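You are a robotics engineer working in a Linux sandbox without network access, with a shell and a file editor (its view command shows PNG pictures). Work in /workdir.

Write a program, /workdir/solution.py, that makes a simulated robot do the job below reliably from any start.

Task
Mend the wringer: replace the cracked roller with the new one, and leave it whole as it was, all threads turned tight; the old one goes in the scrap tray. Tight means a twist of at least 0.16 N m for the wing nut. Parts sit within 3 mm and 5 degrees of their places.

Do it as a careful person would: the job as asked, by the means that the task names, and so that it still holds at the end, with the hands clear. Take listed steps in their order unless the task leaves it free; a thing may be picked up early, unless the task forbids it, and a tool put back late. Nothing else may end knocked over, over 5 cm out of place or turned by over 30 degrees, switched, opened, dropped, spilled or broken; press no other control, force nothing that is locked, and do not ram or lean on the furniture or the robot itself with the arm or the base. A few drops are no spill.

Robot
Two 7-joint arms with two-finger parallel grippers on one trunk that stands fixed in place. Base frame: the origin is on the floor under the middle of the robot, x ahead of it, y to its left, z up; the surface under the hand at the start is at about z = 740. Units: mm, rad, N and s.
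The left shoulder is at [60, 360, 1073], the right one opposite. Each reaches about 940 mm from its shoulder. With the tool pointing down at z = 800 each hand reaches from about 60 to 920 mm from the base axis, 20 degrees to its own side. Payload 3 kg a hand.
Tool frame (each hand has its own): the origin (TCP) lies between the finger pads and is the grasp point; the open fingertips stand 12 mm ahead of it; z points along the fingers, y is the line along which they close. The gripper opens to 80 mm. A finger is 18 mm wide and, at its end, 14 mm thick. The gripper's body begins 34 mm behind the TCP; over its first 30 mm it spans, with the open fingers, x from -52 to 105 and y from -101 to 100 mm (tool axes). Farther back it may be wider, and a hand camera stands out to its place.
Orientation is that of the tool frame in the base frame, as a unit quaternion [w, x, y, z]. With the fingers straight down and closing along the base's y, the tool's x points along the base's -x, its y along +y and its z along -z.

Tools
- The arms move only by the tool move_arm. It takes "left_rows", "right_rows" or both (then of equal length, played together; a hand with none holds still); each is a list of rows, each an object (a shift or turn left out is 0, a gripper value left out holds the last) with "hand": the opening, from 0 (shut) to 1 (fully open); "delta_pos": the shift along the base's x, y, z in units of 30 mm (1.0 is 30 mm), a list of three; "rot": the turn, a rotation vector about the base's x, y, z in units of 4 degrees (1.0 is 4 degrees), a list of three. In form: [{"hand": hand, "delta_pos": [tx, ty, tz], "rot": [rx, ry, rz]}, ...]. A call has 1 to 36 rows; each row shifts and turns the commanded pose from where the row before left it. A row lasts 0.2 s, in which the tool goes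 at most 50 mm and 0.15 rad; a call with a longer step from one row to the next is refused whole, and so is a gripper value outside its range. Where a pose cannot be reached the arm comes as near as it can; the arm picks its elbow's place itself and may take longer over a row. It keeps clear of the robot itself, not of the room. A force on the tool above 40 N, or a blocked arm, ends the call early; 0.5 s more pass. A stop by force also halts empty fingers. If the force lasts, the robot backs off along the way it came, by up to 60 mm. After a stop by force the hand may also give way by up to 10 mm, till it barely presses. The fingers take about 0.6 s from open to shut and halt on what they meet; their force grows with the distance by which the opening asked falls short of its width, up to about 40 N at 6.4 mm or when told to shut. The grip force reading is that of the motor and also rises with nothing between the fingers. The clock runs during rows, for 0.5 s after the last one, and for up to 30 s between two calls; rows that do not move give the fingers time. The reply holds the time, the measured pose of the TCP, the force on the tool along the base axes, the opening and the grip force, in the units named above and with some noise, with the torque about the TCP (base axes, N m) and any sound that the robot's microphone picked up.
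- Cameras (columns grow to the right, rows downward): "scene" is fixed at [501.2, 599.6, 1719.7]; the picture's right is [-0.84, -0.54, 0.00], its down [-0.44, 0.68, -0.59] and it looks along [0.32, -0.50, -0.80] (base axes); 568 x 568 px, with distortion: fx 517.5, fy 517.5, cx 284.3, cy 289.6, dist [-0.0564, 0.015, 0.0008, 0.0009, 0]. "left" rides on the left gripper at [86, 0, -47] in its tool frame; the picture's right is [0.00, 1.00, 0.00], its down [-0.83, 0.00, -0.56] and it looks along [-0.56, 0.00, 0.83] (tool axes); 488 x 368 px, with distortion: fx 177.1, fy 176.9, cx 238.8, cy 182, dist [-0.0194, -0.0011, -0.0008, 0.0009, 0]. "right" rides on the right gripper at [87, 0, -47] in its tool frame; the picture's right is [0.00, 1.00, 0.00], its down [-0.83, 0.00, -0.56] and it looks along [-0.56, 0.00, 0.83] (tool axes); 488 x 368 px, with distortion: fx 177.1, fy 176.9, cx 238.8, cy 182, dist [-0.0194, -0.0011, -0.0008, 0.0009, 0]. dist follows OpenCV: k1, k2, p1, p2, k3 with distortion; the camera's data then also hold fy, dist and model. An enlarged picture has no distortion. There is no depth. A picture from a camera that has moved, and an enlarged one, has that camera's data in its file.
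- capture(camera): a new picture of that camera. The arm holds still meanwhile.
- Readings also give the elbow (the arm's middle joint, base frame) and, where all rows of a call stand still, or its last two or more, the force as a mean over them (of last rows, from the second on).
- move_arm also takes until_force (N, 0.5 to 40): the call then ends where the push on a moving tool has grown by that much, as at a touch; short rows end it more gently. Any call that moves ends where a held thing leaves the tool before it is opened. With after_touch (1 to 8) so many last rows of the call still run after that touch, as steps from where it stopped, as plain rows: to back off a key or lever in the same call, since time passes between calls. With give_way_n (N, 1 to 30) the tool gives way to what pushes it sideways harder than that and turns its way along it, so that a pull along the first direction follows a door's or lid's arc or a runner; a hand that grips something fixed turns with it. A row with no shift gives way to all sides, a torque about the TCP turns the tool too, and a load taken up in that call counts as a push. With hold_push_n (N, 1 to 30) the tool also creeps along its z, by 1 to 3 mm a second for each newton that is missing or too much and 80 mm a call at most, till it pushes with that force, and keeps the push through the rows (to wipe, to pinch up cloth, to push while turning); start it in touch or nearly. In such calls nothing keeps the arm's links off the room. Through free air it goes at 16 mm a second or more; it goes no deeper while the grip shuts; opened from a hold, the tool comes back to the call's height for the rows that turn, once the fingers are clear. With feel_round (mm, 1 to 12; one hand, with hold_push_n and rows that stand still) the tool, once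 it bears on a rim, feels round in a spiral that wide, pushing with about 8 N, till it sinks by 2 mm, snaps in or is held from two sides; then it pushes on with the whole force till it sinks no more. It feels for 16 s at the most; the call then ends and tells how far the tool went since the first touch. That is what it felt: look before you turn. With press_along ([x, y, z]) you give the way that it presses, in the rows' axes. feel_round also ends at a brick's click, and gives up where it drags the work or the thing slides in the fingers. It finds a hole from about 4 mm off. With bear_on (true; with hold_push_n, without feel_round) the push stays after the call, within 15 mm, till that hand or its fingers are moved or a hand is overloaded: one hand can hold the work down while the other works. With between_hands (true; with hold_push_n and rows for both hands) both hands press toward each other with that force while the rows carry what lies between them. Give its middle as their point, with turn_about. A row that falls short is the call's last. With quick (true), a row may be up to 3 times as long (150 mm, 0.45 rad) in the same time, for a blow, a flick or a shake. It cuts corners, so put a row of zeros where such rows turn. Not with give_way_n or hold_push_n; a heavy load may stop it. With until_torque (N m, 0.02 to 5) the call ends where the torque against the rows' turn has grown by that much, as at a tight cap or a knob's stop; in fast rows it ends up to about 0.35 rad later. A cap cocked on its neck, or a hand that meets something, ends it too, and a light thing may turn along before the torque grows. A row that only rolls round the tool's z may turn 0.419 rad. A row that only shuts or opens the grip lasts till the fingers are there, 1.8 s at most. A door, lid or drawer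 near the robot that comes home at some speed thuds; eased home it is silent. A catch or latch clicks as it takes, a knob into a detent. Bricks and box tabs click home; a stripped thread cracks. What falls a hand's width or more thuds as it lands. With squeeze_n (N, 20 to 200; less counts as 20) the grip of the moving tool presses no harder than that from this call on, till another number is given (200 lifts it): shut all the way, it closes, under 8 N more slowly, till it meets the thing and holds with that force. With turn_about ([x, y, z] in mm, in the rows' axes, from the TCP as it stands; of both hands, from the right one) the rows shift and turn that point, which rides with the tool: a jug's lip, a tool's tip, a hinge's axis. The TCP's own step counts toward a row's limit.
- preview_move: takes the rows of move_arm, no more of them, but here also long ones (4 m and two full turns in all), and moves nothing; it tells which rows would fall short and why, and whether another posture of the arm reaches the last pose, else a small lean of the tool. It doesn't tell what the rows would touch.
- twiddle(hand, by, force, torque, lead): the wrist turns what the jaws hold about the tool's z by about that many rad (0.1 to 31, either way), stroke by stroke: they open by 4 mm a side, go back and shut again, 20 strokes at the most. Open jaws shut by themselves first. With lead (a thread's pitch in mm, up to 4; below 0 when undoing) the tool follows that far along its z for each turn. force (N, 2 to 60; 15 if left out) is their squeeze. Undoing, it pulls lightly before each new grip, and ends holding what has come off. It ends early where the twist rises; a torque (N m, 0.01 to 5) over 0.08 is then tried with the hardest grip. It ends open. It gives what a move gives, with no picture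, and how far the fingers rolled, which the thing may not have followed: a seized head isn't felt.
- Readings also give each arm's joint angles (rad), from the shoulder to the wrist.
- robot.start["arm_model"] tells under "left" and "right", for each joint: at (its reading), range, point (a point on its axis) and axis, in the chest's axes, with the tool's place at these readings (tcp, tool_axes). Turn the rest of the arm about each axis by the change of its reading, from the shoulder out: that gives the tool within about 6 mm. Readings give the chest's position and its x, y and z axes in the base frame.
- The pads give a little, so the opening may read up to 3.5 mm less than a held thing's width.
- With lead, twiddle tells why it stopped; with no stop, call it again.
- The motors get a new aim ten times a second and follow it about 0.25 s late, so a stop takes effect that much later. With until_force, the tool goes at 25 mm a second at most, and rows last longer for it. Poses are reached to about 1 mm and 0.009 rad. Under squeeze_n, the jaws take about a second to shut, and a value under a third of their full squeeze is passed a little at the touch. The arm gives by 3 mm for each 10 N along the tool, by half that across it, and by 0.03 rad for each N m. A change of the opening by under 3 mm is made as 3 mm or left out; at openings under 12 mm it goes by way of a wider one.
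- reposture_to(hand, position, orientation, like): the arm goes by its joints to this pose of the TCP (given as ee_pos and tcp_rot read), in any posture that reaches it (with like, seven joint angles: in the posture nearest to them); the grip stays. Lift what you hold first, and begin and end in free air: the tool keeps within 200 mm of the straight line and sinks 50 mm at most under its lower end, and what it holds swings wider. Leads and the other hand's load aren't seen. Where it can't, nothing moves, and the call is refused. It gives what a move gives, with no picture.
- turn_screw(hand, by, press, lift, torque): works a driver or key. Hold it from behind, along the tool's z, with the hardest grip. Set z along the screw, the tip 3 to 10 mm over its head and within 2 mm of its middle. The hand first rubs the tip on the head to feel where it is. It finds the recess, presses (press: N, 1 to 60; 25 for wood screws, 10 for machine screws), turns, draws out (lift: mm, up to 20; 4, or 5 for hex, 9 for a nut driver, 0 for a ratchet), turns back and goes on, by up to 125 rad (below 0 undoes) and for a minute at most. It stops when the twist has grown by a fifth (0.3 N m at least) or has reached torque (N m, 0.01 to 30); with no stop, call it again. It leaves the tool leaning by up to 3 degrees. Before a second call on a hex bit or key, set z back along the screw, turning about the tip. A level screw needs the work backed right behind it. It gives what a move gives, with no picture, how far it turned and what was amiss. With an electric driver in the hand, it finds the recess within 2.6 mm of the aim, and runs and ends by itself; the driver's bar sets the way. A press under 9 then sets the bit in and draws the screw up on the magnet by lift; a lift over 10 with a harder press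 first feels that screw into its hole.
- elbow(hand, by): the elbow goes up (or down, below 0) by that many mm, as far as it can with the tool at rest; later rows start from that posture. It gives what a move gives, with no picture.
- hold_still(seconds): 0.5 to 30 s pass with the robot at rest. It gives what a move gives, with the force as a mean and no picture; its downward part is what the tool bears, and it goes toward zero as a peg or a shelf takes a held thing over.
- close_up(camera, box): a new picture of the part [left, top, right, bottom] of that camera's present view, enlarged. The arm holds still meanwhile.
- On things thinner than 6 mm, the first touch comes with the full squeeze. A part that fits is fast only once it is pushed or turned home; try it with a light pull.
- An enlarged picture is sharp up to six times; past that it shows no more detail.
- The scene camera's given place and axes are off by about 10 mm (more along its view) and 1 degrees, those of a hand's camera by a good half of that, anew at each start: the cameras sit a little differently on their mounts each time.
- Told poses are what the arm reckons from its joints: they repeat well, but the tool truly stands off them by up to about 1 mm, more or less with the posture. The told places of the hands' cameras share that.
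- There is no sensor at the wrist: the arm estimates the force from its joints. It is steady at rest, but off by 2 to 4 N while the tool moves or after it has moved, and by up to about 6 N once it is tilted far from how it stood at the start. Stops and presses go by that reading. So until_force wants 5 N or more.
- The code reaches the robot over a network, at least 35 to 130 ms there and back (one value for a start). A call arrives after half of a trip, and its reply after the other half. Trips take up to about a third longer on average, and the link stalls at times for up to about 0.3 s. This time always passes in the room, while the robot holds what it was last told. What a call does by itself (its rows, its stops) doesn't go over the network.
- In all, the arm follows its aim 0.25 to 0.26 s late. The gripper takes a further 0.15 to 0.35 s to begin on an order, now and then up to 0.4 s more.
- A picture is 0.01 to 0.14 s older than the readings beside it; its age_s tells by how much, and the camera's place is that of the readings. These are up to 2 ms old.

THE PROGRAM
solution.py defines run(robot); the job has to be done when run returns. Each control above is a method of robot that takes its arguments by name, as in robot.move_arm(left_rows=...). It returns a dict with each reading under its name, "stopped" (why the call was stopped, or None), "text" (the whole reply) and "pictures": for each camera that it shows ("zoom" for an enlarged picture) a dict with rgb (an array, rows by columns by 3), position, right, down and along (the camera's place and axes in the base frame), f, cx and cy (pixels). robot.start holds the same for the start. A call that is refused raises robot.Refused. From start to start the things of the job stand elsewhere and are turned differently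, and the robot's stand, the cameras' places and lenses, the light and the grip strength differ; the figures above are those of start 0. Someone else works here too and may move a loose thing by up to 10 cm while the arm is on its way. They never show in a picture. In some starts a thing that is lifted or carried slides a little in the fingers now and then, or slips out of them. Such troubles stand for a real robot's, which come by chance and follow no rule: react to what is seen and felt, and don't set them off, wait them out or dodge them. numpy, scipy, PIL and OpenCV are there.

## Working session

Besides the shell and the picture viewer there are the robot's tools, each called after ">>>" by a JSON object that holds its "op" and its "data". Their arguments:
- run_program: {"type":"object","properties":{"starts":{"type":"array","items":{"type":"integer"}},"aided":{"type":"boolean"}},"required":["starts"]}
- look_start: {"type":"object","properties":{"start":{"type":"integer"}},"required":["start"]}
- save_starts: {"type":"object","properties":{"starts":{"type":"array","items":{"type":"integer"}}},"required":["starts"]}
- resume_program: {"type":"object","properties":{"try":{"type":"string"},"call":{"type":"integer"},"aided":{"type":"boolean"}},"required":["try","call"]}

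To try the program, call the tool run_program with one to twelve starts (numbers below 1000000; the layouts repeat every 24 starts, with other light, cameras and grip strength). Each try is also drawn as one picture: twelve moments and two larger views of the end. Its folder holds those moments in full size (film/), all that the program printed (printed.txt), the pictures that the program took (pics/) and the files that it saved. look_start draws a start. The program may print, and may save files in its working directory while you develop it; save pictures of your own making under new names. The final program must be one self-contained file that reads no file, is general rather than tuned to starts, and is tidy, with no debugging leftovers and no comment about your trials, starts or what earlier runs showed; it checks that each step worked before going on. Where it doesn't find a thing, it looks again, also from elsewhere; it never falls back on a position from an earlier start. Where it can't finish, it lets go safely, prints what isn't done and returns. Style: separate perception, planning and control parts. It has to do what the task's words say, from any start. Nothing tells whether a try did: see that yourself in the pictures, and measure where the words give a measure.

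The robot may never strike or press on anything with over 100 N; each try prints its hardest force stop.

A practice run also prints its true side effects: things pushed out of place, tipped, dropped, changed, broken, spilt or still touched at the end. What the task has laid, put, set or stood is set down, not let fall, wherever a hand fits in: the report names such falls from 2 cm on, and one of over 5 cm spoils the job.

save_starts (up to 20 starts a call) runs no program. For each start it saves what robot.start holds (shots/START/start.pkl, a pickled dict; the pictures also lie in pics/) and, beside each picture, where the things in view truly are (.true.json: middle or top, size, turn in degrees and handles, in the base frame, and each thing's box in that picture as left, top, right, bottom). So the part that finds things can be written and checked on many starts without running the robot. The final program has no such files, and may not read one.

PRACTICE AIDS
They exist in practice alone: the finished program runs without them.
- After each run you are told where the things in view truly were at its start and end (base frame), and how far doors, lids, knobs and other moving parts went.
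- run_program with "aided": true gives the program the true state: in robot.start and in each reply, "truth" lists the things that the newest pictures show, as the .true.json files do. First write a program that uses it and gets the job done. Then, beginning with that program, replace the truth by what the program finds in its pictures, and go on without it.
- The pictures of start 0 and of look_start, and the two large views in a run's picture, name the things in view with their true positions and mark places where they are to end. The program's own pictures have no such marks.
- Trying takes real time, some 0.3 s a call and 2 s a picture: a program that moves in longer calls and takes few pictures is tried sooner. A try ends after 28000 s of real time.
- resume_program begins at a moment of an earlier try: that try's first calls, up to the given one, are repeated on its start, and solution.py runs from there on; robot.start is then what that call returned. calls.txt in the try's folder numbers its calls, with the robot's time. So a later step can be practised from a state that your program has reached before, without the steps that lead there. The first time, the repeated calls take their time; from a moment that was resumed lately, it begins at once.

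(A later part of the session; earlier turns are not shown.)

```bash
cd /workdir; cat src/5_control.py; sed -n 1,330p src/6_job.py
```

```text
# ======================================================================================
# Control
# ======================================================================================

ROW_MM, ROW_DEGREES, MOST_ROWS = 30.0, 4.0, 36


class Robot:
    """The robot's tools, its newest readings and its two arms."""

    def __init__(self, tools):
        self.tools, self.readings = tools, dict(tools.start)
        self.left, self.right = Arm(self, "left"), Arm(self, "right")
        self.arms = (self.left, self.right)

    def call(self, tool, **arguments):
        try:
            reply = getattr(self.tools, tool)(**arguments)
        except self.tools.Refused as refusal:
            raise Setback(f"{tool} was refused: {refusal}") from refusal
        self.readings.update(reply)
        return reply

    def other(self, arm):
        return self.right if arm is self.left else self.left

    def scene(self):
        return View(self.call("capture", camera="scene")["pictures"]["scene"], Mount())


class Arm:
    """One arm with its fingers, its camera and the part that it carries.

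    `aim` is the pose that it is commanded to, `grip` the pose of its load in the tool, and `source`
    the pose that the load was taken from.
    """

    def __init__(self, robot, name):
        self.robot, self.name = robot, name
        start = robot.readings
        shoulder = start["chest position"] + start["arm_model"][name]["point"][0] @ np.array(start["chest axes"])
        self.reach = Reach(shoulder)
        picture = start["pictures"][name]
        self.lens = View(picture, Mount())
        self.told_camera = inverse(self.pose) @ self.lens.told
        self.aim = self.pose
        self.load = self.hold = self.grip = self.source = None

    def reading(self, key):
        return np.array(self.robot.readings[f"{self.name}_{key}"], float)

    @property
    def pose(self):
        return make_pose(self.reading("ee_pos"), Rotation.from_quat(np.roll(self.reading("tcp_rot"), -1)).as_matrix())

    @property
    def gap(self):
        return float(self.reading("finger_gap"))

    @property
    def camera(self):
        """The camera's true pose in the tool."""
        return self.told_camera @ self.lens.mount.pose

    def hand(self):
        return Thing(hand_shape(round(self.gap)), self.pose)

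    def look(self, points=None, at_load=False):
        """A picture from this hand, enlarged round the points if there are any."""
        pixels = []
        if points is not None:
            self.lens.told = self.pose @ self.told_camera
            pixels, inside = self.lens.project(points)
            pixels = pixels[inside]
        if len(pixels):
            half = np.maximum(0.55 * np.ptp(pixels, axis=0) + 8, self.lens.size / 11)
            middle = (pixels.min(0) + pixels.max(0)) / 2
            corners = np.clip([middle - half, middle + half], 0, self.lens.size)
            picture = self.robot.call("close_up", camera=self.name, box=corners.astype(int).ravel().tolist())
        else:
            picture = self.robot.call("capture", camera=self.name)
        hands = [Thing(hand_front(round(self.gap) + 2), self.pose), self.robot.other(self).hand()]
        if self.load and not at_load:
            hands.append(Thing(self.load.shape, self.load.pose))
        return View(next(iter(picture["pictures"].values())), self.lens.mount, hands)

    def rows(self, poses):
        rows = [{"delta_pos": ((place_of(after) - place_of(before)) / ROW_MM).tolist(),
                 "rot": (to_twist(after @ inverse(before))[3:] / ROW_DEGREES).tolist()}
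                for before, after in itertools.pairwise([self.aim, *poses])]
        return {f"{self.name}_rows": rows}

    def can_follow(self, stops):
        poses = self.reach.path([self.aim, *stops], 150, 30)
        stride = len(poses) // MOST_ROWS + 1
        preview = self.robot.call("preview_move", **self.rows(poses[(len(poses) - 1) % stride::stride]))
        return "would meet" not in preview["text"]

    def play(self, poses, **until):
        """Goes through poses, one in each row; tells whether the force or torque in `until` ended that."""
        for first in range(0, len(poses), MOST_ROWS):
            part = poses[first:first + MOST_ROWS]
            stopped = self.robot.call("move_arm", **self.rows(part), **until)["stopped"]
            strayed = separation(self.pose, part[-1]) > 9
            self.aim = self.pose if stopped or strayed else part[-1]
            for arm in self.robot.arms:
                arm.follow_load()
            if stopped and until and "asked" in stopped:
                return True
            if stopped or strayed:
                raise Setback(stopped or f"the {self.name} hand fell short")
        return False

    def take(self, part, hold):
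        """Notes that the shut fingers have a part."""
        self.load, self.hold, self.source = part, hold, part.pose
        self.grip = inverse(self.pose) @ part.pose

    def follow_load(self):
        part = self.load
        if part:
            part.pose = self.pose @ self.grip
            if self.gap < 2:
                self.load, part.lost = None, True
                raise Setback(f"the {part.name} slipped out of the fingers")

    def move(self, *stops, step=40.0):
        """Moves through free air, which also shows how far the arm stands off its aim."""
        self.play([*self.reach.path([self.aim, *stops], step, min(step, 8)), stops[-1]])
        self.aim = blend(self.aim, self.pose, 0.4)

    def feel(self, target, force=7.0, step=2.0):
        """Moves slowly, and slower still near the end; tells whether a touch ended the move."""
        poses = self.reach.line(self.aim, target, step, 2)
        return self.play(poses[1:-11:2] + poses[-11:], until_force=force)

    def rise(self, height):
        self.move(raised(self.aim, height), step=20)

    def wiggle(self):
        """Presses down lightly and circles twice, so that a load which is caught on a rim slips past it."""
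        middle = raised(self.aim, -3)
        self.play([shift(*transform(turn(Z, angle), 3 * X)) @ middle for angle in range(0, 720, 45)] + [middle])

    def roll(self, angle, pitch=0.0, step=23.0, **until):
        """Turns the tool about its own axis, counter-clockwise from above, along a thread."""
        angles = np.linspace(0, angle, int(np.ceil(abs(angle) / step)) + 1)[1:]
        return self.play([backed(self.aim, pitch * each / 360) @ turn(Z, -each) for each in angles], **until)

    def set_fingers(self, opening, **limit):
        self.robot.call("move_arm", **{f"{self.name}_rows": [{"hand": opening / FULL_OPENING}]}, **limit)

    def open(self, opening):
        self.load, opening = None, min(opening, FULL_OPENING)
        if abs(self.gap - opening) > 3:
            self.set_fingers(opening)

    def close(self, width, gently=False):
        """Shuts the fingers; tells whether they met something of that width, or gently, anything at all."""
        self.set_fingers(0, squeeze_n=20 if gently else 200)
        return (6 if gently else width - 4.5) < self.gap < width + 3

    def is_anchored(self):
        """Tugs gently at what the fingers hold; tells whether that kept the hand down."""
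        aim, height = self.aim, self.pose[2, 3]
        self.play(2 * [raised(aim, 4)])
        if self.pose[2, 3] > height + 0.9:
            return False
        self.play([aim])
        return True

    def twist_felt(self):
        """The torque about the vertical, at rest."""
        self.robot.call("hold_still", seconds=0.5)
        return self.reading("ft_torque")[2]


# ======================================================================================
# The job
# ======================================================================================

ATTEMPTS = 10
TIGHT_TORQUE = 0.5
NUT_OPENING = 54
NUDGES = (0, 0), (1.1, 0), (-1.1, 0), (2.2, 0), (-2.2, 0), (0, 1), (0, -1)     # along the wringer and across it

# How far a pose may be off: in mm along a part, across it and upward, and in degrees about these
SPOTTED = (7, 7, 2), (1, 2, 5)
SIGHTED = (4, 4, 4), (4, 3, 3)
KNOWN = (3, 3, 0.5), (0.4, 0.4, 2)
KNOWN_BUT_LEVEL = (3, 3, 2), (1, 1.5, 2)
MEASURED = (1, 1, 1), (0.3, 0.3, 0.3)
SEATED = (1, 1, 0.3), (0.3, 0.2, 0.4)


class Job:
    def __init__(self, tools):
        self.robot, self.world = Robot(tools), World()
        team = []
        team += [Planner(arm.reach, self.world, team) for arm in self.robot.arms]
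        self.planners = dict(zip(self.robot.arms, team))
        self.studs = {}
        self.misses = self.nudges = None

    def steps(self):
        world = self.world
        return [("find the wringer", self.survey, None),
                *((f"take off the {part.name}", self.take_off, part) for part in world.built_in[:4]),
                ("put the cracked roller in the scrap tray", self.scrap, world.old_roller),
                *((f"fit the {part.name}", self.fit, part) for part in (world.new_roller, world.yoke, world.bar)),
                *((f"screw on the {nut.name}", self.screw_on, nut) for nut in world.nuts),
                *((f"tighten the {nut.name}", self.tighten, nut) for nut in (*world.nuts, world.nuts[0])),
                ("check the work", self.check, None)]

    def run(self):
        steps = self.steps()
        for index, (name, step, part) in enumerate(steps):
            try:
                self.persist(name, step, part)
            except Failure as failure:
                self.let_go()
                print(f"Stopped: {failure}. Not done: {'; '.join(name for name, *_ in steps[index:])}.")
                return
        print("The wringer is mended.")

    def persist(self, name, step, part):
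        """Tries a step till it works. After every third setback, what a hand holds is gripped anew."""
        self.misses, self.nudges = [], itertools.cycle(NUDGES)
        for setbacks in range(ATTEMPTS):
            try:
                for arm in self.robot.arms:
                    if arm.load and setbacks % 3 == 0:
                        self.give_up_grip(arm)
                return step(part) if part else step()
            except Setback as setback:
                print(f"Setback ({name}): {setback}.")
                for arm in self.robot.arms:
                    self.back_off(arm)
        raise Failure(f"could not {name}")

    def back_off(self, arm):
        for _ in range(2):
            try:
                if not arm.load and arm.gap < 50:
                    arm.open(NUT_OPENING)
                if arm.pose[2, 3] < self.world.table_height + 230:
                    arm.move(arm.reach.eased(raised(arm.aim, 30) if arm.load else backed(arm.aim, 45)), step=15)
                return
            except Setback as setback:
                print(f"Setback (backing off): {setback}.")

    def let_go(self):
        """Sets down what the hands hold and withdraws them, with a second try for each."""
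        for arm in 2 * sorted(self.robot.arms, key=lambda arm: arm.load is not None):
            try:
                if arm.load:
                    self.park(arm)
                self.send_home(arm)
            except (Setback, Failure) as trouble:
                print(f"The {arm.name} hand could not withdraw: {trouble}.")

    # Moving about

    def nearest_arm(self, place):
        return min(self.robot.arms, key=lambda arm: np.linalg.norm(place - arm.reach.shoulder))

    def surroundings(self, arm):
        """What moves with a hand, and what it has to keep clear of."""
        movers = [(arm.hand().shape, IDENTITY)]
        if arm.load and arm.load.kind.round:
            movers.append((arm.load.shape, sagged(arm.grip)))
        if arm.load:
            movers.append((arm.load.shape, arm.grip))
        return movers, [*self.world.things(arm.load), self.robot.other(arm).hand()]

    def way_to(self, arm, target):
        planner, trip = self.planners[arm], (arm.aim, target, *self.surroundings(arm))
        return (arm.load and planner.carrying_route(*trip, arm.load)) or planner.route(*trip)

    def travel(self, arm, target):
        stops = self.way_to(arm, target)
        if stops is None:
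            raise Setback(f"no clear way for the {arm.name} hand")
        arm.move(*stops, step=25 if arm.load else 42)

    def send_home(self, arm):
        if separation(arm.pose, arm.reach.home) > 10:
            self.travel(arm, arm.reach.home)

    def scout(self, place):
        """The arm that is to look at a place; the other makes way unless it holds something."""
        arm = self.nearest_arm(place)
        if not self.robot.other(arm).load:
            self.send_home(self.robot.other(arm))
        return arm

    def view_from(self, arm, target, wish, points=None):
        """Brings the camera to look at a point; None if it cannot get there."""
        barred = []
        for _ in range(6):
            tool = self.planners[arm].viewpoint(arm.camera, target, wish, *self.surroundings(arm), barred)
            if tool is None:
                break
            stops = self.way_to(arm, tool)
            if stops and arm.can_follow(stops):
                arm.move(*stops, step=25 if arm.load else 42)
                return arm.look(points)
            barred.append(tool)
        return None

    # Finding things

    def survey(self):
        world, wringer = self.world, Thing(self.world.whole_wringer(), None)
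        wide = self.first_look(wringer)
        world.set_wringer(wringer.pose)
        found = []
        for arm in self.robot.arms:
            self.calibrate_camera(arm, wringer)
            found.append(wringer.pose)
            self.send_home(arm)
            wide.append(arm.look())
        world.set_wringer(blend(*found, 0.5))
        world.table = TableTop(wide, world.frame)
        for part in (world.new_roller, world.tray, world.rack):
            fits = [self.fit_spotted(view, part, place_of(view.pose) + 150 * X, 380) for view in wide]
            pose, quality = max(fits, key=lambda fit: fit[1])
            if quality > SURE_SUPPORT:
                part.pose = pose
        for part in (world.new_roller, world.tray):
            if part.pose is None:
                self.search(part)
        if world.rack.pose is None:
            with contextlib.suppress(Failure):
                self.search(world.rack)
        world.square_rack()
        world.kept_free = self.planners[self.nearest_arm(place_of(world.new_roller.pose))].regrasp_places()

    def first_look(self, wringer):
        """Looks from high up till the wringer is found; gives the pictures."""
        views = []
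        for x, y, tilt in ((610, 280, 8), (560, 200, 0), (640, 380, 12)):
            for arm in self.robot.arms:
                arm.move(shift(x, arm.reach.side * y, 1130) @ turn(Y, tilt) @ DOWN)
                views.append(arm.look())
            guesses = spot_wringer(views) + spot_wringer([*views, self.robot.scene()])
            fits = [best_fit([view], wringer.shape, guesses, freedom((12, 15, 8), (0.5, 0.5, 2.5)))
                    for view in views[-2:]]
            pose, quality = max(fits, key=lambda fit: fit[1])
            if quality > GOOD_SUPPORT + 0.05:
                wringer.pose = shift(*pose[:2, 3], TABLE_HEIGHT) @ turn(Z, heading(pose))
                return views
        raise Failure("the wringer is nowhere in sight")

    def calibrate_camera(self, arm, wringer):
        side, views = arm.reach.side, []
        self.send_home(self.robot.other(arm))
        for azimuth, dip, along in ((50, 56, 115), (0, 34, -20), (-20, 62, 115), (-90, 38, 115),
                                    (-130, 66, 20), (-175, 56, 115)):
            target = transform(wringer.pose, (side * along, 0, 130))
            near = wringer.points()[np.linalg.norm(wringer.points() - target, axis=1) < 170]
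            views.append(self.view_from(arm, target, (side * azimuth, dip, 220), near))
        if calibrate([view for view in views if view], wringer, arm.lens.mount) < 0.7:
            raise Setback(f"the {arm.name} camera does not agree with itself")

    def at_hand(self, place):
        """Whether a place is on the part of the table that the work is done on."""
        return (self.world.table.margin(place_of(place)) > -80
                and min(arm.reach.span(place) for arm in self.robot.arms) < 970)

    def fit_spotted(self, view, part, centre, radius):
        scenery = self.world.things(part)
        places = spot(view, part.kind, centre, radius, self.world.table_height, scenery)
        guesses = [place @ part.shape.resting(0) for place in places if self.at_hand(place)]
        return best_fit([view], part.outline, guesses, freedom(*SPOTTED), scenery)

    def match(self, views, part, guesses, doubt):
        """The best fit of a part from some guesses, and its support."""
        leeway = level_freedom(guesses[0], *doubt)
        if part.kind is NUT:
            leeway[5] = 10
        return best_fit(views, part.outline, guesses, leeway, self.world.things(part), by_ends=part.kind.grip_span > 0)

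    def refit(self, views, part, guesses, doubt):
        """Takes a part's pose from views, if its outline is there; tells whether it was."""
        pose, quality = self.match(views, part, guesses, doubt)
        if quality > GOOD_SUPPORT:
            part.pose, part.lost = self.world.on_table(pose) if part.kind is TRAY else pose, False
        return quality > GOOD_SUPPORT

    def confirm(self, arm, part):
        """Looks whether a part is still about where it was, and refines its pose."""
        guesses, doubt = [part.pose], KNOWN
        if self.world.is_seated(part):
            doubt = SEATED
        elif part.kind.round:
            guesses, doubt = [part.pose, raised(part.pose, RACK.patch[2])], KNOWN_BUT_LEVEL
        part.lost = not self.refit([arm.look(part.points())], part, guesses, doubt)
        return not part.lost

    def search(self, part):
        """Looks for a part round its last place, and then all over the table."""
        world = self.world
        places = [place_of(world.frame.pose) + (-40, y, 0) for y in (330, -330, 0)]
        if part.pose is not None:
            places = 2 * [np.r_[part.pose[:2, 3], world.table_height]] + places
        for place, azimuth in zip(2 * places, itertools.cycle((0, -80))):
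            arm = self.scout(place)
            view = self.view_from(arm, place, (arm.reach.side * azimuth, 64, 330))
            fits = self.sightings(arm, view, part, place) if view else []
            if any(self.verify(arm, part, *fit) for fit in fits[:2]):
                return
        raise Failure(f"the {part.name} is nowhere in sight")

    def sightings(self, arm, view, part, place):
        """The poses that a part may have in a view, each with an enlarged picture, the likeliest first."""
        world, kind = self.world, part.kind
        headings = range(0, 360, 30) if kind is NUT else (0, 180)
        places = [where for floor in world.floors(part)
                  for where in spot(view, kind, place, 260, floor, world.things(part), count=4)
                  if self.at_hand(where) and (floor == world.table_height or world.bar.distance(place_of(where)) < 8)]
        candidates = [[[where @ turn(Z, angle) @ kind.shape.resting(roll) for angle in headings if roll or angle < 180]
                       for roll in kind.rests] for where in places]
        if part.seat is not None and part.pose is not None and separation(world.seat_of(part), part.pose) < 200:
            candidates.append([[pose] for pose in world.perches(part)])
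        fits = []
        for attitudes in candidates:
            close = arm.look(Thing(part.shape, attitudes[-1][0]).points())
            pose, quality = max((self.match([close], part, guesses, SPOTTED) for guesses in attitudes),
                                key=lambda fit: fit[1])
            fits.append((quality, pose, close))
        return [(pose, close) for quality, pose, close in sorted(fits, key=lambda fit: -fit[0])
                if quality > GOOD_SUPPORT and world.can_rest(part, pose, 20)]

    def verify(self, arm, part, pose, first):
        """Looks at a sighting from another side too; tells whether the part is there.

        Two views never agree exactly, so each may also confirm the pose alone, with a little play.
        """
        world = self.world
        azimuth = tool_yaw(arm.pose) + arm.reach.side * (70 if arm.reach.twist(arm.pose) < 0 else -70)
        second = self.view_from(arm, place_of(pose), (azimuth, 58, 160 + part.shape.radius),
                                Thing(part.shape, pose).points())
        views = [first, second] if second else [first]
        pose, quality = self.match(views, part, [pose], SIGHTED)
        quality = max(quality, np.mean([self.match([view], part, [pose], MEASURED)[1] for view in views]))
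        if quality < (GOOD_SUPPORT if part.kind is NUT else SURE_SUPPORT) or not world.can_rest(part, pose, 9):
            return False
        part.pose, part.lost = pose if part.pose is None else same_way_round(pose, part.pose), False
        if world.is_seated(part) and part.kind is not NUT:
            part.pose = world.seat_of(part)
        elif -6 < part.bottom() - world.table_height < 2:
            part.pose = world.settled(part)
        return True

    def revisit(self, *parts):
        """Looks from above whether parts still lie where they did, and searches for those that do not."""
        place = place_of(parts[0].pose)
        view = self.view_from(self.scout(place), place, (0, 64, 260), parts[0].points())
        for part in parts:
            if not (view and self.refit([view], part, [part.pose], KNOWN)):
                self.search(part)

    # Picking and placing

    def holder(self, part):
        return next((arm for arm in self.robot.arms if arm.load is part), None)

    def tidy_up(self):
        """Sets down what the hands hold, and finds what is lost."""
        for arm in self.robot.arms:
            if arm.load:
                self.park(arm)
        for part in self.world.parts:
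            if part.lost:
                self.search(part)

    def make_room(self, part):
        """Moves a neighbour away from a part that no hand can get at."""
        for other in self.world.neighbours(part):
            if any(planner.grasp(other, False)[0] < np.inf for planner in self.planners.values()):
                return self.park(self.pick(other, to_deliver=False), [(part, 105)])
        part.lost = True
        raise Setback(f"no hand can take the {part.name} as it lies")

    def approach(self, part, to_deliver):
        """Brings the better hand over a part, and looks; gives the arm and its hold.

        A part that does not show well from there is still taken if a search finds it in the same place again.
        """
        doubted = []
        for _ in range(4):
            self.tidy_up()
            plans = {arm: self.planners[arm].grasp(part, to_deliver, self.misses) for arm in self.robot.arms}
            arm = min(plans, key=lambda arm: plans[arm][0] + 0.05 * abs(part.pose[1, 3] - arm.reach.shoulder[1]))
            cost, hold, pose = plans[arm]
            if cost == np.inf:
                self.make_room(part)
                continue
            self.send_home(self.robot.other(arm))
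            arm.open(hold.opening)
            self.travel(arm, backed(pose @ hold.pose, LOOK_BACK))
            part.pose = pose
            if not self.confirm(arm, part):
                part.lost = all(separation(pose, other) > 3 for other in doubted)
```

```bash
cd /workdir; sed -n 331,760p src/6_job.py
```

```text
                doubted.append(pose)
            if not part.lost and separation(part.pose, pose) < 6:
                if hold.low:
                    part.pose = shift(*part.pose[:2, 3] - pose[:2, 3]) @ pose
                return arm, hold
        raise Setback(f"the {part.name} does not stay where it is seen")

    def close_on(self, arm, part, tool, width, low=False):
        """Brings the open hand round a part, and grips it. Fingers that go low feel for the face beneath."""
        play = arm.hand().shape.bottom(tool) - (part.bottom() if low else self.world.table_height)
        try:
            arm.move(backed(tool, 32), step=15)
            if arm.feel(raised(tool, -play - 3.5) if play < 2 else tool) or play < 2:
                height = arm.pose[2, 3] - tool[2, 3]
                if height > 3 + 0.5 * len(self.misses):
                    raise Setback(f"the fingers met something beside the {part.name}")
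                arm.move(raised(tool, height + (-0.3 if low else 0.8)))
            if not arm.close(width, gently=low):
                raise Setback(f"the fingers missed the {part.name}")
        except Setback:
            part.lost = True
            self.misses.append(tool)
            raise

    @staticmethod
    def bear_on(arm, part, tool):
        """Presses a fingertip on the top of a part."""
        arm.move(backed(tool, 20), step=15)
        if not arm.feel(raised(tool, -14)):
            part.lost = True
            raise Setback(f"the fingers missed the {part.name}")
        arm.play([raised(arm.aim, -2.5)])

    def slide_clear(self, arm, part, hold):
        """Slides a part along the table, to where it can be gripped well."""
        planner, tool = self.planners[arm], part.pose @ hold.pose
        way = planner.slide(part, tool, hold.opening, planner.clear_slides(part))[1]
        if way is None:
            return
        if hold.width:
            self.close_on(arm, part, tool, hold.width)
            arm.play([raised(arm.aim, 1)])
        else:
            self.bear_on(arm, part, tool)
        start, part.lost = place_of(arm.pose), True
        arm.feel(shift(*way) @ arm.aim, 12 if hold.width else 22)
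        part.pose = shift(*(place_of(arm.pose) - start)[:2]) @ part.pose
        self.release(arm)
        self.confirm(arm, part)

    def pick(self, part, to_deliver):
        """Takes a part and lifts it clear; gives the arm that holds it."""
        for _ in range(4):
            arm, hold = self.approach(part, to_deliver)
            if hold.lifts:
                break
            self.slide_clear(arm, part, hold)
        else:
            raise Setback(f"the {part.name} does not come clear")
        self.close_on(arm, part, part.pose @ hold.pose, hold.width, hold.low)
        arm.take(part, hold)
        arm.grip[1, 3] = inverse(hold.pose)[1, 3]
        height = 25 if self.world.is_aside(part) else part.kind.entry + 18
        if arm.feel(raised(arm.aim, height), 25):
            arm.open(hold.opening)
            part.lost = True
            raise Setback(f"the {part.name} is stuck")
        self.inspect_grip(arm)
        return arm

    def inspect_grip(self, arm):
        """Measures how the load lies in the fingers; tells whether it could be made out."""
        part = arm.load
        view = arm.look(part.points(), at_load=True)
        tool = view.told @ inverse(arm.told_camera)
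        part.pose = tool @ arm.grip
        if part.kind is NUT:
            guesses = [part.pose @ turn(Z, angle) for angle in (0, 25, -25)]
            leeway = freedom((1.5, 1, 2), (2, 4, 10))
        else:
            guesses = [tool @ turn(Y, angle) @ arm.grip for angle in (0, 6, -6, 14, -14)]
            leeway = freedom((0.1, 0.5, 2), (0.5, 3, 0.5))
        pose, quality = best_fit([view], part.outline, guesses, leeway, self.world.things(part))
        if quality < GOOD_SUPPORT:
            return False
        if part.kind is not NUT:
            pose = pose @ shift((inverse(pose) @ tool)[0, 3] - inverse(arm.grip)[0, 3])
        change = to_twist(inverse(part.pose) @ pose)
        if part.kind is NUT or abs(change[2]) > 2 or abs(change[4]) > 2:
            part.pose, arm.grip = pose, inverse(tool) @ pose
        return True

    def hover(self, arm, goal, height):
        """Carries the load to a height above a goal; tells whether it is seen to lie well in the fingers."""
        self.travel(arm, raised(goal, height) @ inverse(arm.grip))
        seen = self.inspect_grip(arm)
        if not arm.reach.can_leave(goal @ inverse(arm.grip)):
            raise Setback(f"the {arm.load.name} has turned too far in the fingers")
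        arm.move(raised(goal, height) @ inverse(arm.grip), step=15)
        return seen

    def lower(self, arm, goal, force=7.0):
        """Lowers the load till it bears on something; gives its height above the goal."""
        if not arm.feel(raised(goal, -10) @ inverse(arm.grip), force):
            return -np.inf
        return arm.load.pose[2, 3] - goal[2, 3]

    @staticmethod
    def release(arm):
        """Lets go and withdraws. A part that was turned over is left slowly and sideways, lest it tip back."""
        turned_over = arm.load and arm.hold.overturns
        arm.open(round(arm.gap + 12))
        if turned_over:
            across, _, along = arm.aim[:3, :3].T
            arm.move(shift(*-15 * unit(along + 0.8 * across[2] * across)) @ arm.aim, step=3)
        arm.move(backed(arm.aim, 25), backed(arm.aim, LOOK_BACK), step=20)

    def put_back(self, arm):
        part = arm.load
        self.hover(arm, arm.source, part.kind.entry + 18)
        self.lower(arm, arm.source)
        self.release(arm)
        self.confirm(arm, part)

    def park(self, arm, avoid=()):
        """Sets the load down on the table, upright if the hand allows it."""
        part, planner, opening = arm.load, self.planners[arm], round(arm.gap + 12)
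        goal = planner.parking(part, arm.grip, opening, avoid)[1]
        if goal is None:
            self.put_back(arm)
            raise Setback(f"no room on the table for the {part.name}")
        for spare_tries in (3, 2, 1, 0):
            self.hover(arm, goal, 30)
            if self.lower(arm, goal) < 8 or not spare_tries:
                break
            avoid = [*avoid, (Thing(part.shape, goal), 15)]
            elsewhere = planner.parking(part, arm.grip, opening, avoid)[1]
            if elsewhere is None:
                break
            goal = elsewhere
            arm.rise(30)
        if arm.hold.low:
            arm.rise(0.8)
        self.release(arm)
        place = shift(*part.pose[:2, 3], self.world.table_height) @ turn(Z, heading(goal))
        part.pose = place @ part.shape.resting(landing(part.kind, goal)[0])
        if (slant(goal) > 5 and not part.kind.round) or not self.confirm(arm, part):
            part.lost = True
            self.search(part)

    def fetch(self, part):
        """Gets a part into a hand that can take it where it is to go; gives that arm and the goal."""
        tried = []
        for _ in range(8):
            arm = self.holder(part) or self.pick(part, to_deliver=True)
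            goal = self.planners[arm].arrival(part, arm.grip)[1] if arm.hold.delivers else None
            if goal is not None:
                return arm, goal
            self.park(arm, tried)
            tried.append((Thing(part.shape, part.pose), 0))
        raise Failure(f"no grip on the {part.name} will do")

    def give_up_grip(self, arm):
        """Sets the load down, so that it is looked for and gripped anew."""
        part = arm.load
        self.park(arm)
        part.lost = True

    # The steps

    def take_off(self, part):
        if part.lost:
            self.search(part)
        if self.holder(part):
            self.park(self.holder(part))
        elif part.kind is NUT and self.world.on_stud(part):
            self.park(self.unscrew(part))
        elif not self.world.is_aside(part):
            self.park(self.pick(part, to_deliver=False))

    def bring_over_tray(self, roller):
        """Holds the cracked roller over the tray; gives the arm, and the goal in the tray's frame."""
        arm, goal = self.fetch(roller)
        self.send_home(self.robot.other(arm))
        self.hover(arm, goal, 36)
        return arm, inverse(self.world.tray.pose) @ goal

    def scrap(self, roller):
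        world, tray = self.world, self.world.tray
        if roller.lost:
            self.search(roller)
        if tray.lost or not self.holder(roller):
            self.revisit(tray)
        if world.in_tray(roller) and not self.holder(roller):
            return
        arm, goal = self.bring_over_tray(roller)
        if not self.confirm(arm, tray):
            self.revisit(tray)
            arm, goal = self.bring_over_tray(roller)
        arm.move(raised(tray.pose @ goal, 32) @ inverse(arm.grip), step=15)
        if self.lower(arm, tray.pose @ goal) > 14:
            tray.lost = True
            raise Setback("the cracked roller came down on the tray's rim")
        self.release(arm)
        for part in (roller, tray):
            if not self.confirm(arm, part):
                self.search(part)
        if not world.in_tray(roller):
            raise Setback("the cracked roller is not in the tray")

    def sight(self, watcher, part, wishes, leeway):
        """Measures from one end of the wringer how a part stands to it; tells whether both were seen."""
        frame, side, views = self.world.frame, watcher.reach.side, []
        target = transform(frame.pose, (side * 112, 0, 160))
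        near = transform(frame.pose, [(side * x, y, z) for x in (30, 160) for y in (-40, 40) for z in (80, 215)])
        for azimuth, dip in wishes:
            view = self.view_from(watcher, target, (heading(frame.pose) - 90 + side * azimuth, dip, 210), near)
            if view:
                view.mount = Mount(view.mount.pose)
                views.append(view)
        if not views:
            return False
        others = self.world.things(part, frame)
        align(views, [frame], {view.mount: freedom(1.5, 0.2) for view in views}, 2, [part, *others])
        fits = [best_fit(views, part.outline, [part.pose @ shift(along)], leeway, [frame, *others], by_ends=True)
                for along in (0, 3, -3)]
        pose, quality = max(fits, key=lambda fit: fit[1] - 0.01 * separation(fit[0], part.pose))
        if min(quality, support(views, [frame], [part, *others])) < GOOD_SUPPORT:
            return False
        part.pose = pose
        return True

    def fit(self, part):
        if part.lost:
            self.search(part)
        if not self.holder(part) and self.world.is_seated(part):
            return
        arm, goal = self.fetch(part)
        watcher, wishes = self.robot.other(arm), ((-85, 40), (-25, 36))
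        self.hover(arm, goal, part.kind.entry + 18)
        if not self.sight(watcher, part, wishes, freedom((3, 0.8, 1.5), (0.3, 1, 0.25))):
            self.send_home(watcher)
            self.give_up_grip(arm)
            raise Setback(f"the {part.name} cannot be made out over the wringer")
        arm.grip = inverse(arm.pose) @ part.pose
        self.insert(arm, goal)
        part.lost = not self.sight(watcher, part, wishes[::-1], freedom(2, (0.5, 1, 0.5)))
        if part.lost or not self.world.is_seated(part):
            raise Setback(f"the {part.name} does not sit in its place")

    def work_in(self, arm, goal):
        """Lowers the load, and wiggles it as long as that takes it deeper; gives its height above the goal."""
        height, before = self.lower(arm, goal), arm.load.kind.entry + 4
        for _ in range(3):
            if 2.5 < height < before - 2:
                arm.wiggle()
                height, before = self.lower(arm, goal), height
        return height

    def insert(self, arm, goal):
        """Lowers the load into its seat; where it catches on a rim, tries again a little to the side."""
        part, entry, grip = arm.load, arm.load.kind.entry, arm.grip
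        for x, y in itertools.islice(self.nudges, len(NUDGES)):
            aim = shift(*self.world.frame.pose[:3, :3] @ (x, y, 0)) @ goal
            arm.move(raised(aim, entry + 4) @ inverse(grip), step=15)
            height = self.work_in(arm, aim)
            if height < 2.5:
                return self.release(arm)
            arm.rise(entry + 6 - height)
            if height < entry - 4 and not (self.inspect_grip(arm) and np.allclose(arm.grip, grip)):
                raise Setback(f"the {part.name} caught by one end and turned in the fingers")
        raise Setback(f"the {part.name} does not go in")

    # Wing nuts

    def nut_arm(self, nut):
        return next(arm for arm in self.robot.arms if self.planners[arm].serves(nut))

    def nut_height(self, nut):
        return nut.pose[2, 3] - self.world.seat_of(nut)[2, 3]

    def nut_grasp(self, nut, twist):
        """The upright tool pose with this twist on a nut's stud, its fingertips just over the bar."""
        place = shift(*nut.pose[:2, 3], self.world.seat_of(nut)[2, 3] + 3.5)
        return self.nut_arm(nut).reach.twisted(place @ DOWN, twist)

    def take_hold(self, nut, way):
        """Measures a nut on its stud from two sides and grips it for turning one way (1 undoes).

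        Gives the angle of the first stroke.
        """
        arm = self.nut_arm(nut)
        sense = way * arm.reach.side
        self.send_home(self.robot.other(arm))
        arm.open(NUT_OPENING)
        self.travel(arm, raised(self.nut_grasp(nut, 90 * sense), 55))
        views = [arm.look(nut.points())]
        arm.roll(-180 * way)
        views.append(arm.look(nut.points()))
        guesses = [nut.pose @ turn(Z, angle) for angle in range(0, 180, 30)]
        if not self.refit(views, nut, guesses, ((1, 1, 2), (0.3, 0.3, 10))):
            nut.lost = True
            raise Setback(f"the {nut.name} is not seen on its stud")
        self.studs.setdefault(nut, place_of(nut.pose))
        stroke = 50 + (way * (tool_yaw(self.nut_grasp(nut, 90 * sense)) - heading(nut.pose)) - 50) % 180
        self.close_on(arm, nut, self.nut_grasp(nut, (90 - stroke) * sense), NUT.width)
        return stroke

    def stroke(self, nut, angle, step=23.0, **until):
        """Turns the gripped nut along its thread; tells whether the torque in `until` ended that."""
        arm = self.nut_arm(nut)
        start = arm.reach.twist(arm.pose)
        stopped = arm.roll(angle, THREAD_PITCH, step, **until)
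        turned = arm.reach.side * (arm.reach.twist(arm.pose) - start)
        nut.pose = nut.pose @ turn(Z, turned) @ shift(z=THREAD_PITCH * turned / 360)
        return stopped

    def regrip(self, nut, way):
        """Opens, goes back half a turn and grips again."""
        arm = self.nut_arm(nut)
        arm.open(NUT_OPENING)
        arm.roll(-180 * way)
        arm.play([self.nut_grasp(nut, -90 * way * arm.reach.side)])
        if not arm.close(NUT.width):
            nut.lost = True
            raise Setback(f"the fingers missed the {nut.name}")

    def lifts_off(self, nut):
        """Tugs at a gripped nut that may be past the end of its thread; if it comes, the hand carries it."""
        arm = self.nut_arm(nut)
        hold = Hold(0, inverse(nut.pose) @ arm.pose, NUT.width, delivers=True)
        if self.nut_height(nut) < NUT.entry - 1.5 or arm.is_anchored():
            return False
        nut.pose = arm.pose @ inverse(hold.pose)
        arm.take(nut, hold)
        arm.rise(25)
        self.inspect_grip(arm)
        return True

    def unscrew(self, nut):
        """Undoes a nut till it comes off; gives the arm that holds it."""
        angle = self.take_hold(nut, 1)
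        if not self.lifts_off(nut):
            self.stroke(nut, angle)
            while not self.lifts_off(nut):
                if self.nut_height(nut) > NUT.entry + 3:
                    raise Setback(f"the {nut.name} does not come off")
                self.regrip(nut, 1)
                self.stroke(nut, 180)
        return self.nut_arm(nut)

    def start_thread(self, nut):
        """Sets a nut on the tip of its stud and turns it till the thread has caught."""
        arm, _ = self.fetch(nut)
        stud = shift(*self.studs[nut][:2], self.world.seat_of(nut)[2, 3])
        goal = stud @ turn(Z, heading(arm.reach.twisted(stud @ DOWN, 135 * arm.reach.side) @ arm.grip))
        if not self.hover(arm, goal, NUT.entry + 18):
            self.give_up_grip(arm)
            raise Setback(f"the {nut.name} does not lie well in the fingers")
        arm.move(raised(goal, NUT.entry + 5) @ inverse(arm.grip), step=10)
        touched = arm.feel(raised(goal, NUT.entry - 7) @ inverse(arm.grip), 6, step=0.8)
        if not touched or self.nut_height(nut) > NUT.entry + 2.5:
            raise Setback(f"the {nut.name} is not on the tip of its stud")
        touch = raised(goal, self.nut_height(nut) - 0.6)
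        arm.play([touch @ turn(Z, angle) @ shift(z=THREAD_PITCH * angle / 360) @ inverse(arm.grip)
                  for angle in np.linspace(0, -270, 35)])
        if not arm.is_anchored():
            raise Setback(f"the thread of the {nut.name} did not catch")
        nut.pose = shift(*stud[:2, 3], nut.pose[2, 3]) @ turn(Z, heading(nut.pose))
        arm.open(NUT_OPENING)
        arm.rise(40)

    def screw_on(self, nut):
        """Runs a nut down its stud, almost to the bar."""
        if nut.lost:
            self.search(nut)
        if self.holder(nut) or not self.world.on_stud(nut):
            self.start_thread(nut)
        arm, angle = self.nut_arm(nut), self.take_hold(nut, -1)
        while not self.stroke(nut, -angle, until_torque=TIGHT_TORQUE) and self.nut_height(nut) > 2.6:
            self.regrip(nut, -1)
            angle = 180
        anchored = arm.is_anchored()
        arm.open(NUT_OPENING)
        arm.rise(40)
        if not anchored:
            nut.lost = True
            raise Setback(f"the {nut.name} is not on its thread")

    def tighten(self, nut):
        """Turns a nut till it resists, and then on by small steps till the twist is there at rest."""
        arm, angle = self.nut_arm(nut), self.take_hold(nut, -1)
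        slack = arm.twist_felt()
        while not self.stroke(nut, -angle, 5, until_torque=TIGHT_TORQUE) and self.nut_height(nut) > -3:
            self.regrip(nut, -1)
            angle = 180
        for _ in range(20):
            twist = arm.twist_felt() - slack
            if twist > TIGHT_TORQUE:
                break
            self.stroke(nut, -2)
        arm.open(NUT_OPENING)
        arm.rise(55)
        if self.nut_height(nut) > 1.8 or twist <= TIGHT_TORQUE:
            raise Setback(f"the {nut.name} is not tight yet")

    def check(self):
        """Takes a last look at the tray and withdraws."""
        roller = self.world.old_roller
        if not (roller.lost or self.holder(roller)):
            self.revisit(self.world.tray, roller)
        if roller.lost or self.holder(roller) or not self.world.in_tray(roller):
            self.scrap(roller)
        for arm in self.robot.arms:
            self.send_home(arm)


def run(robot):
    Job(robot).run()
```

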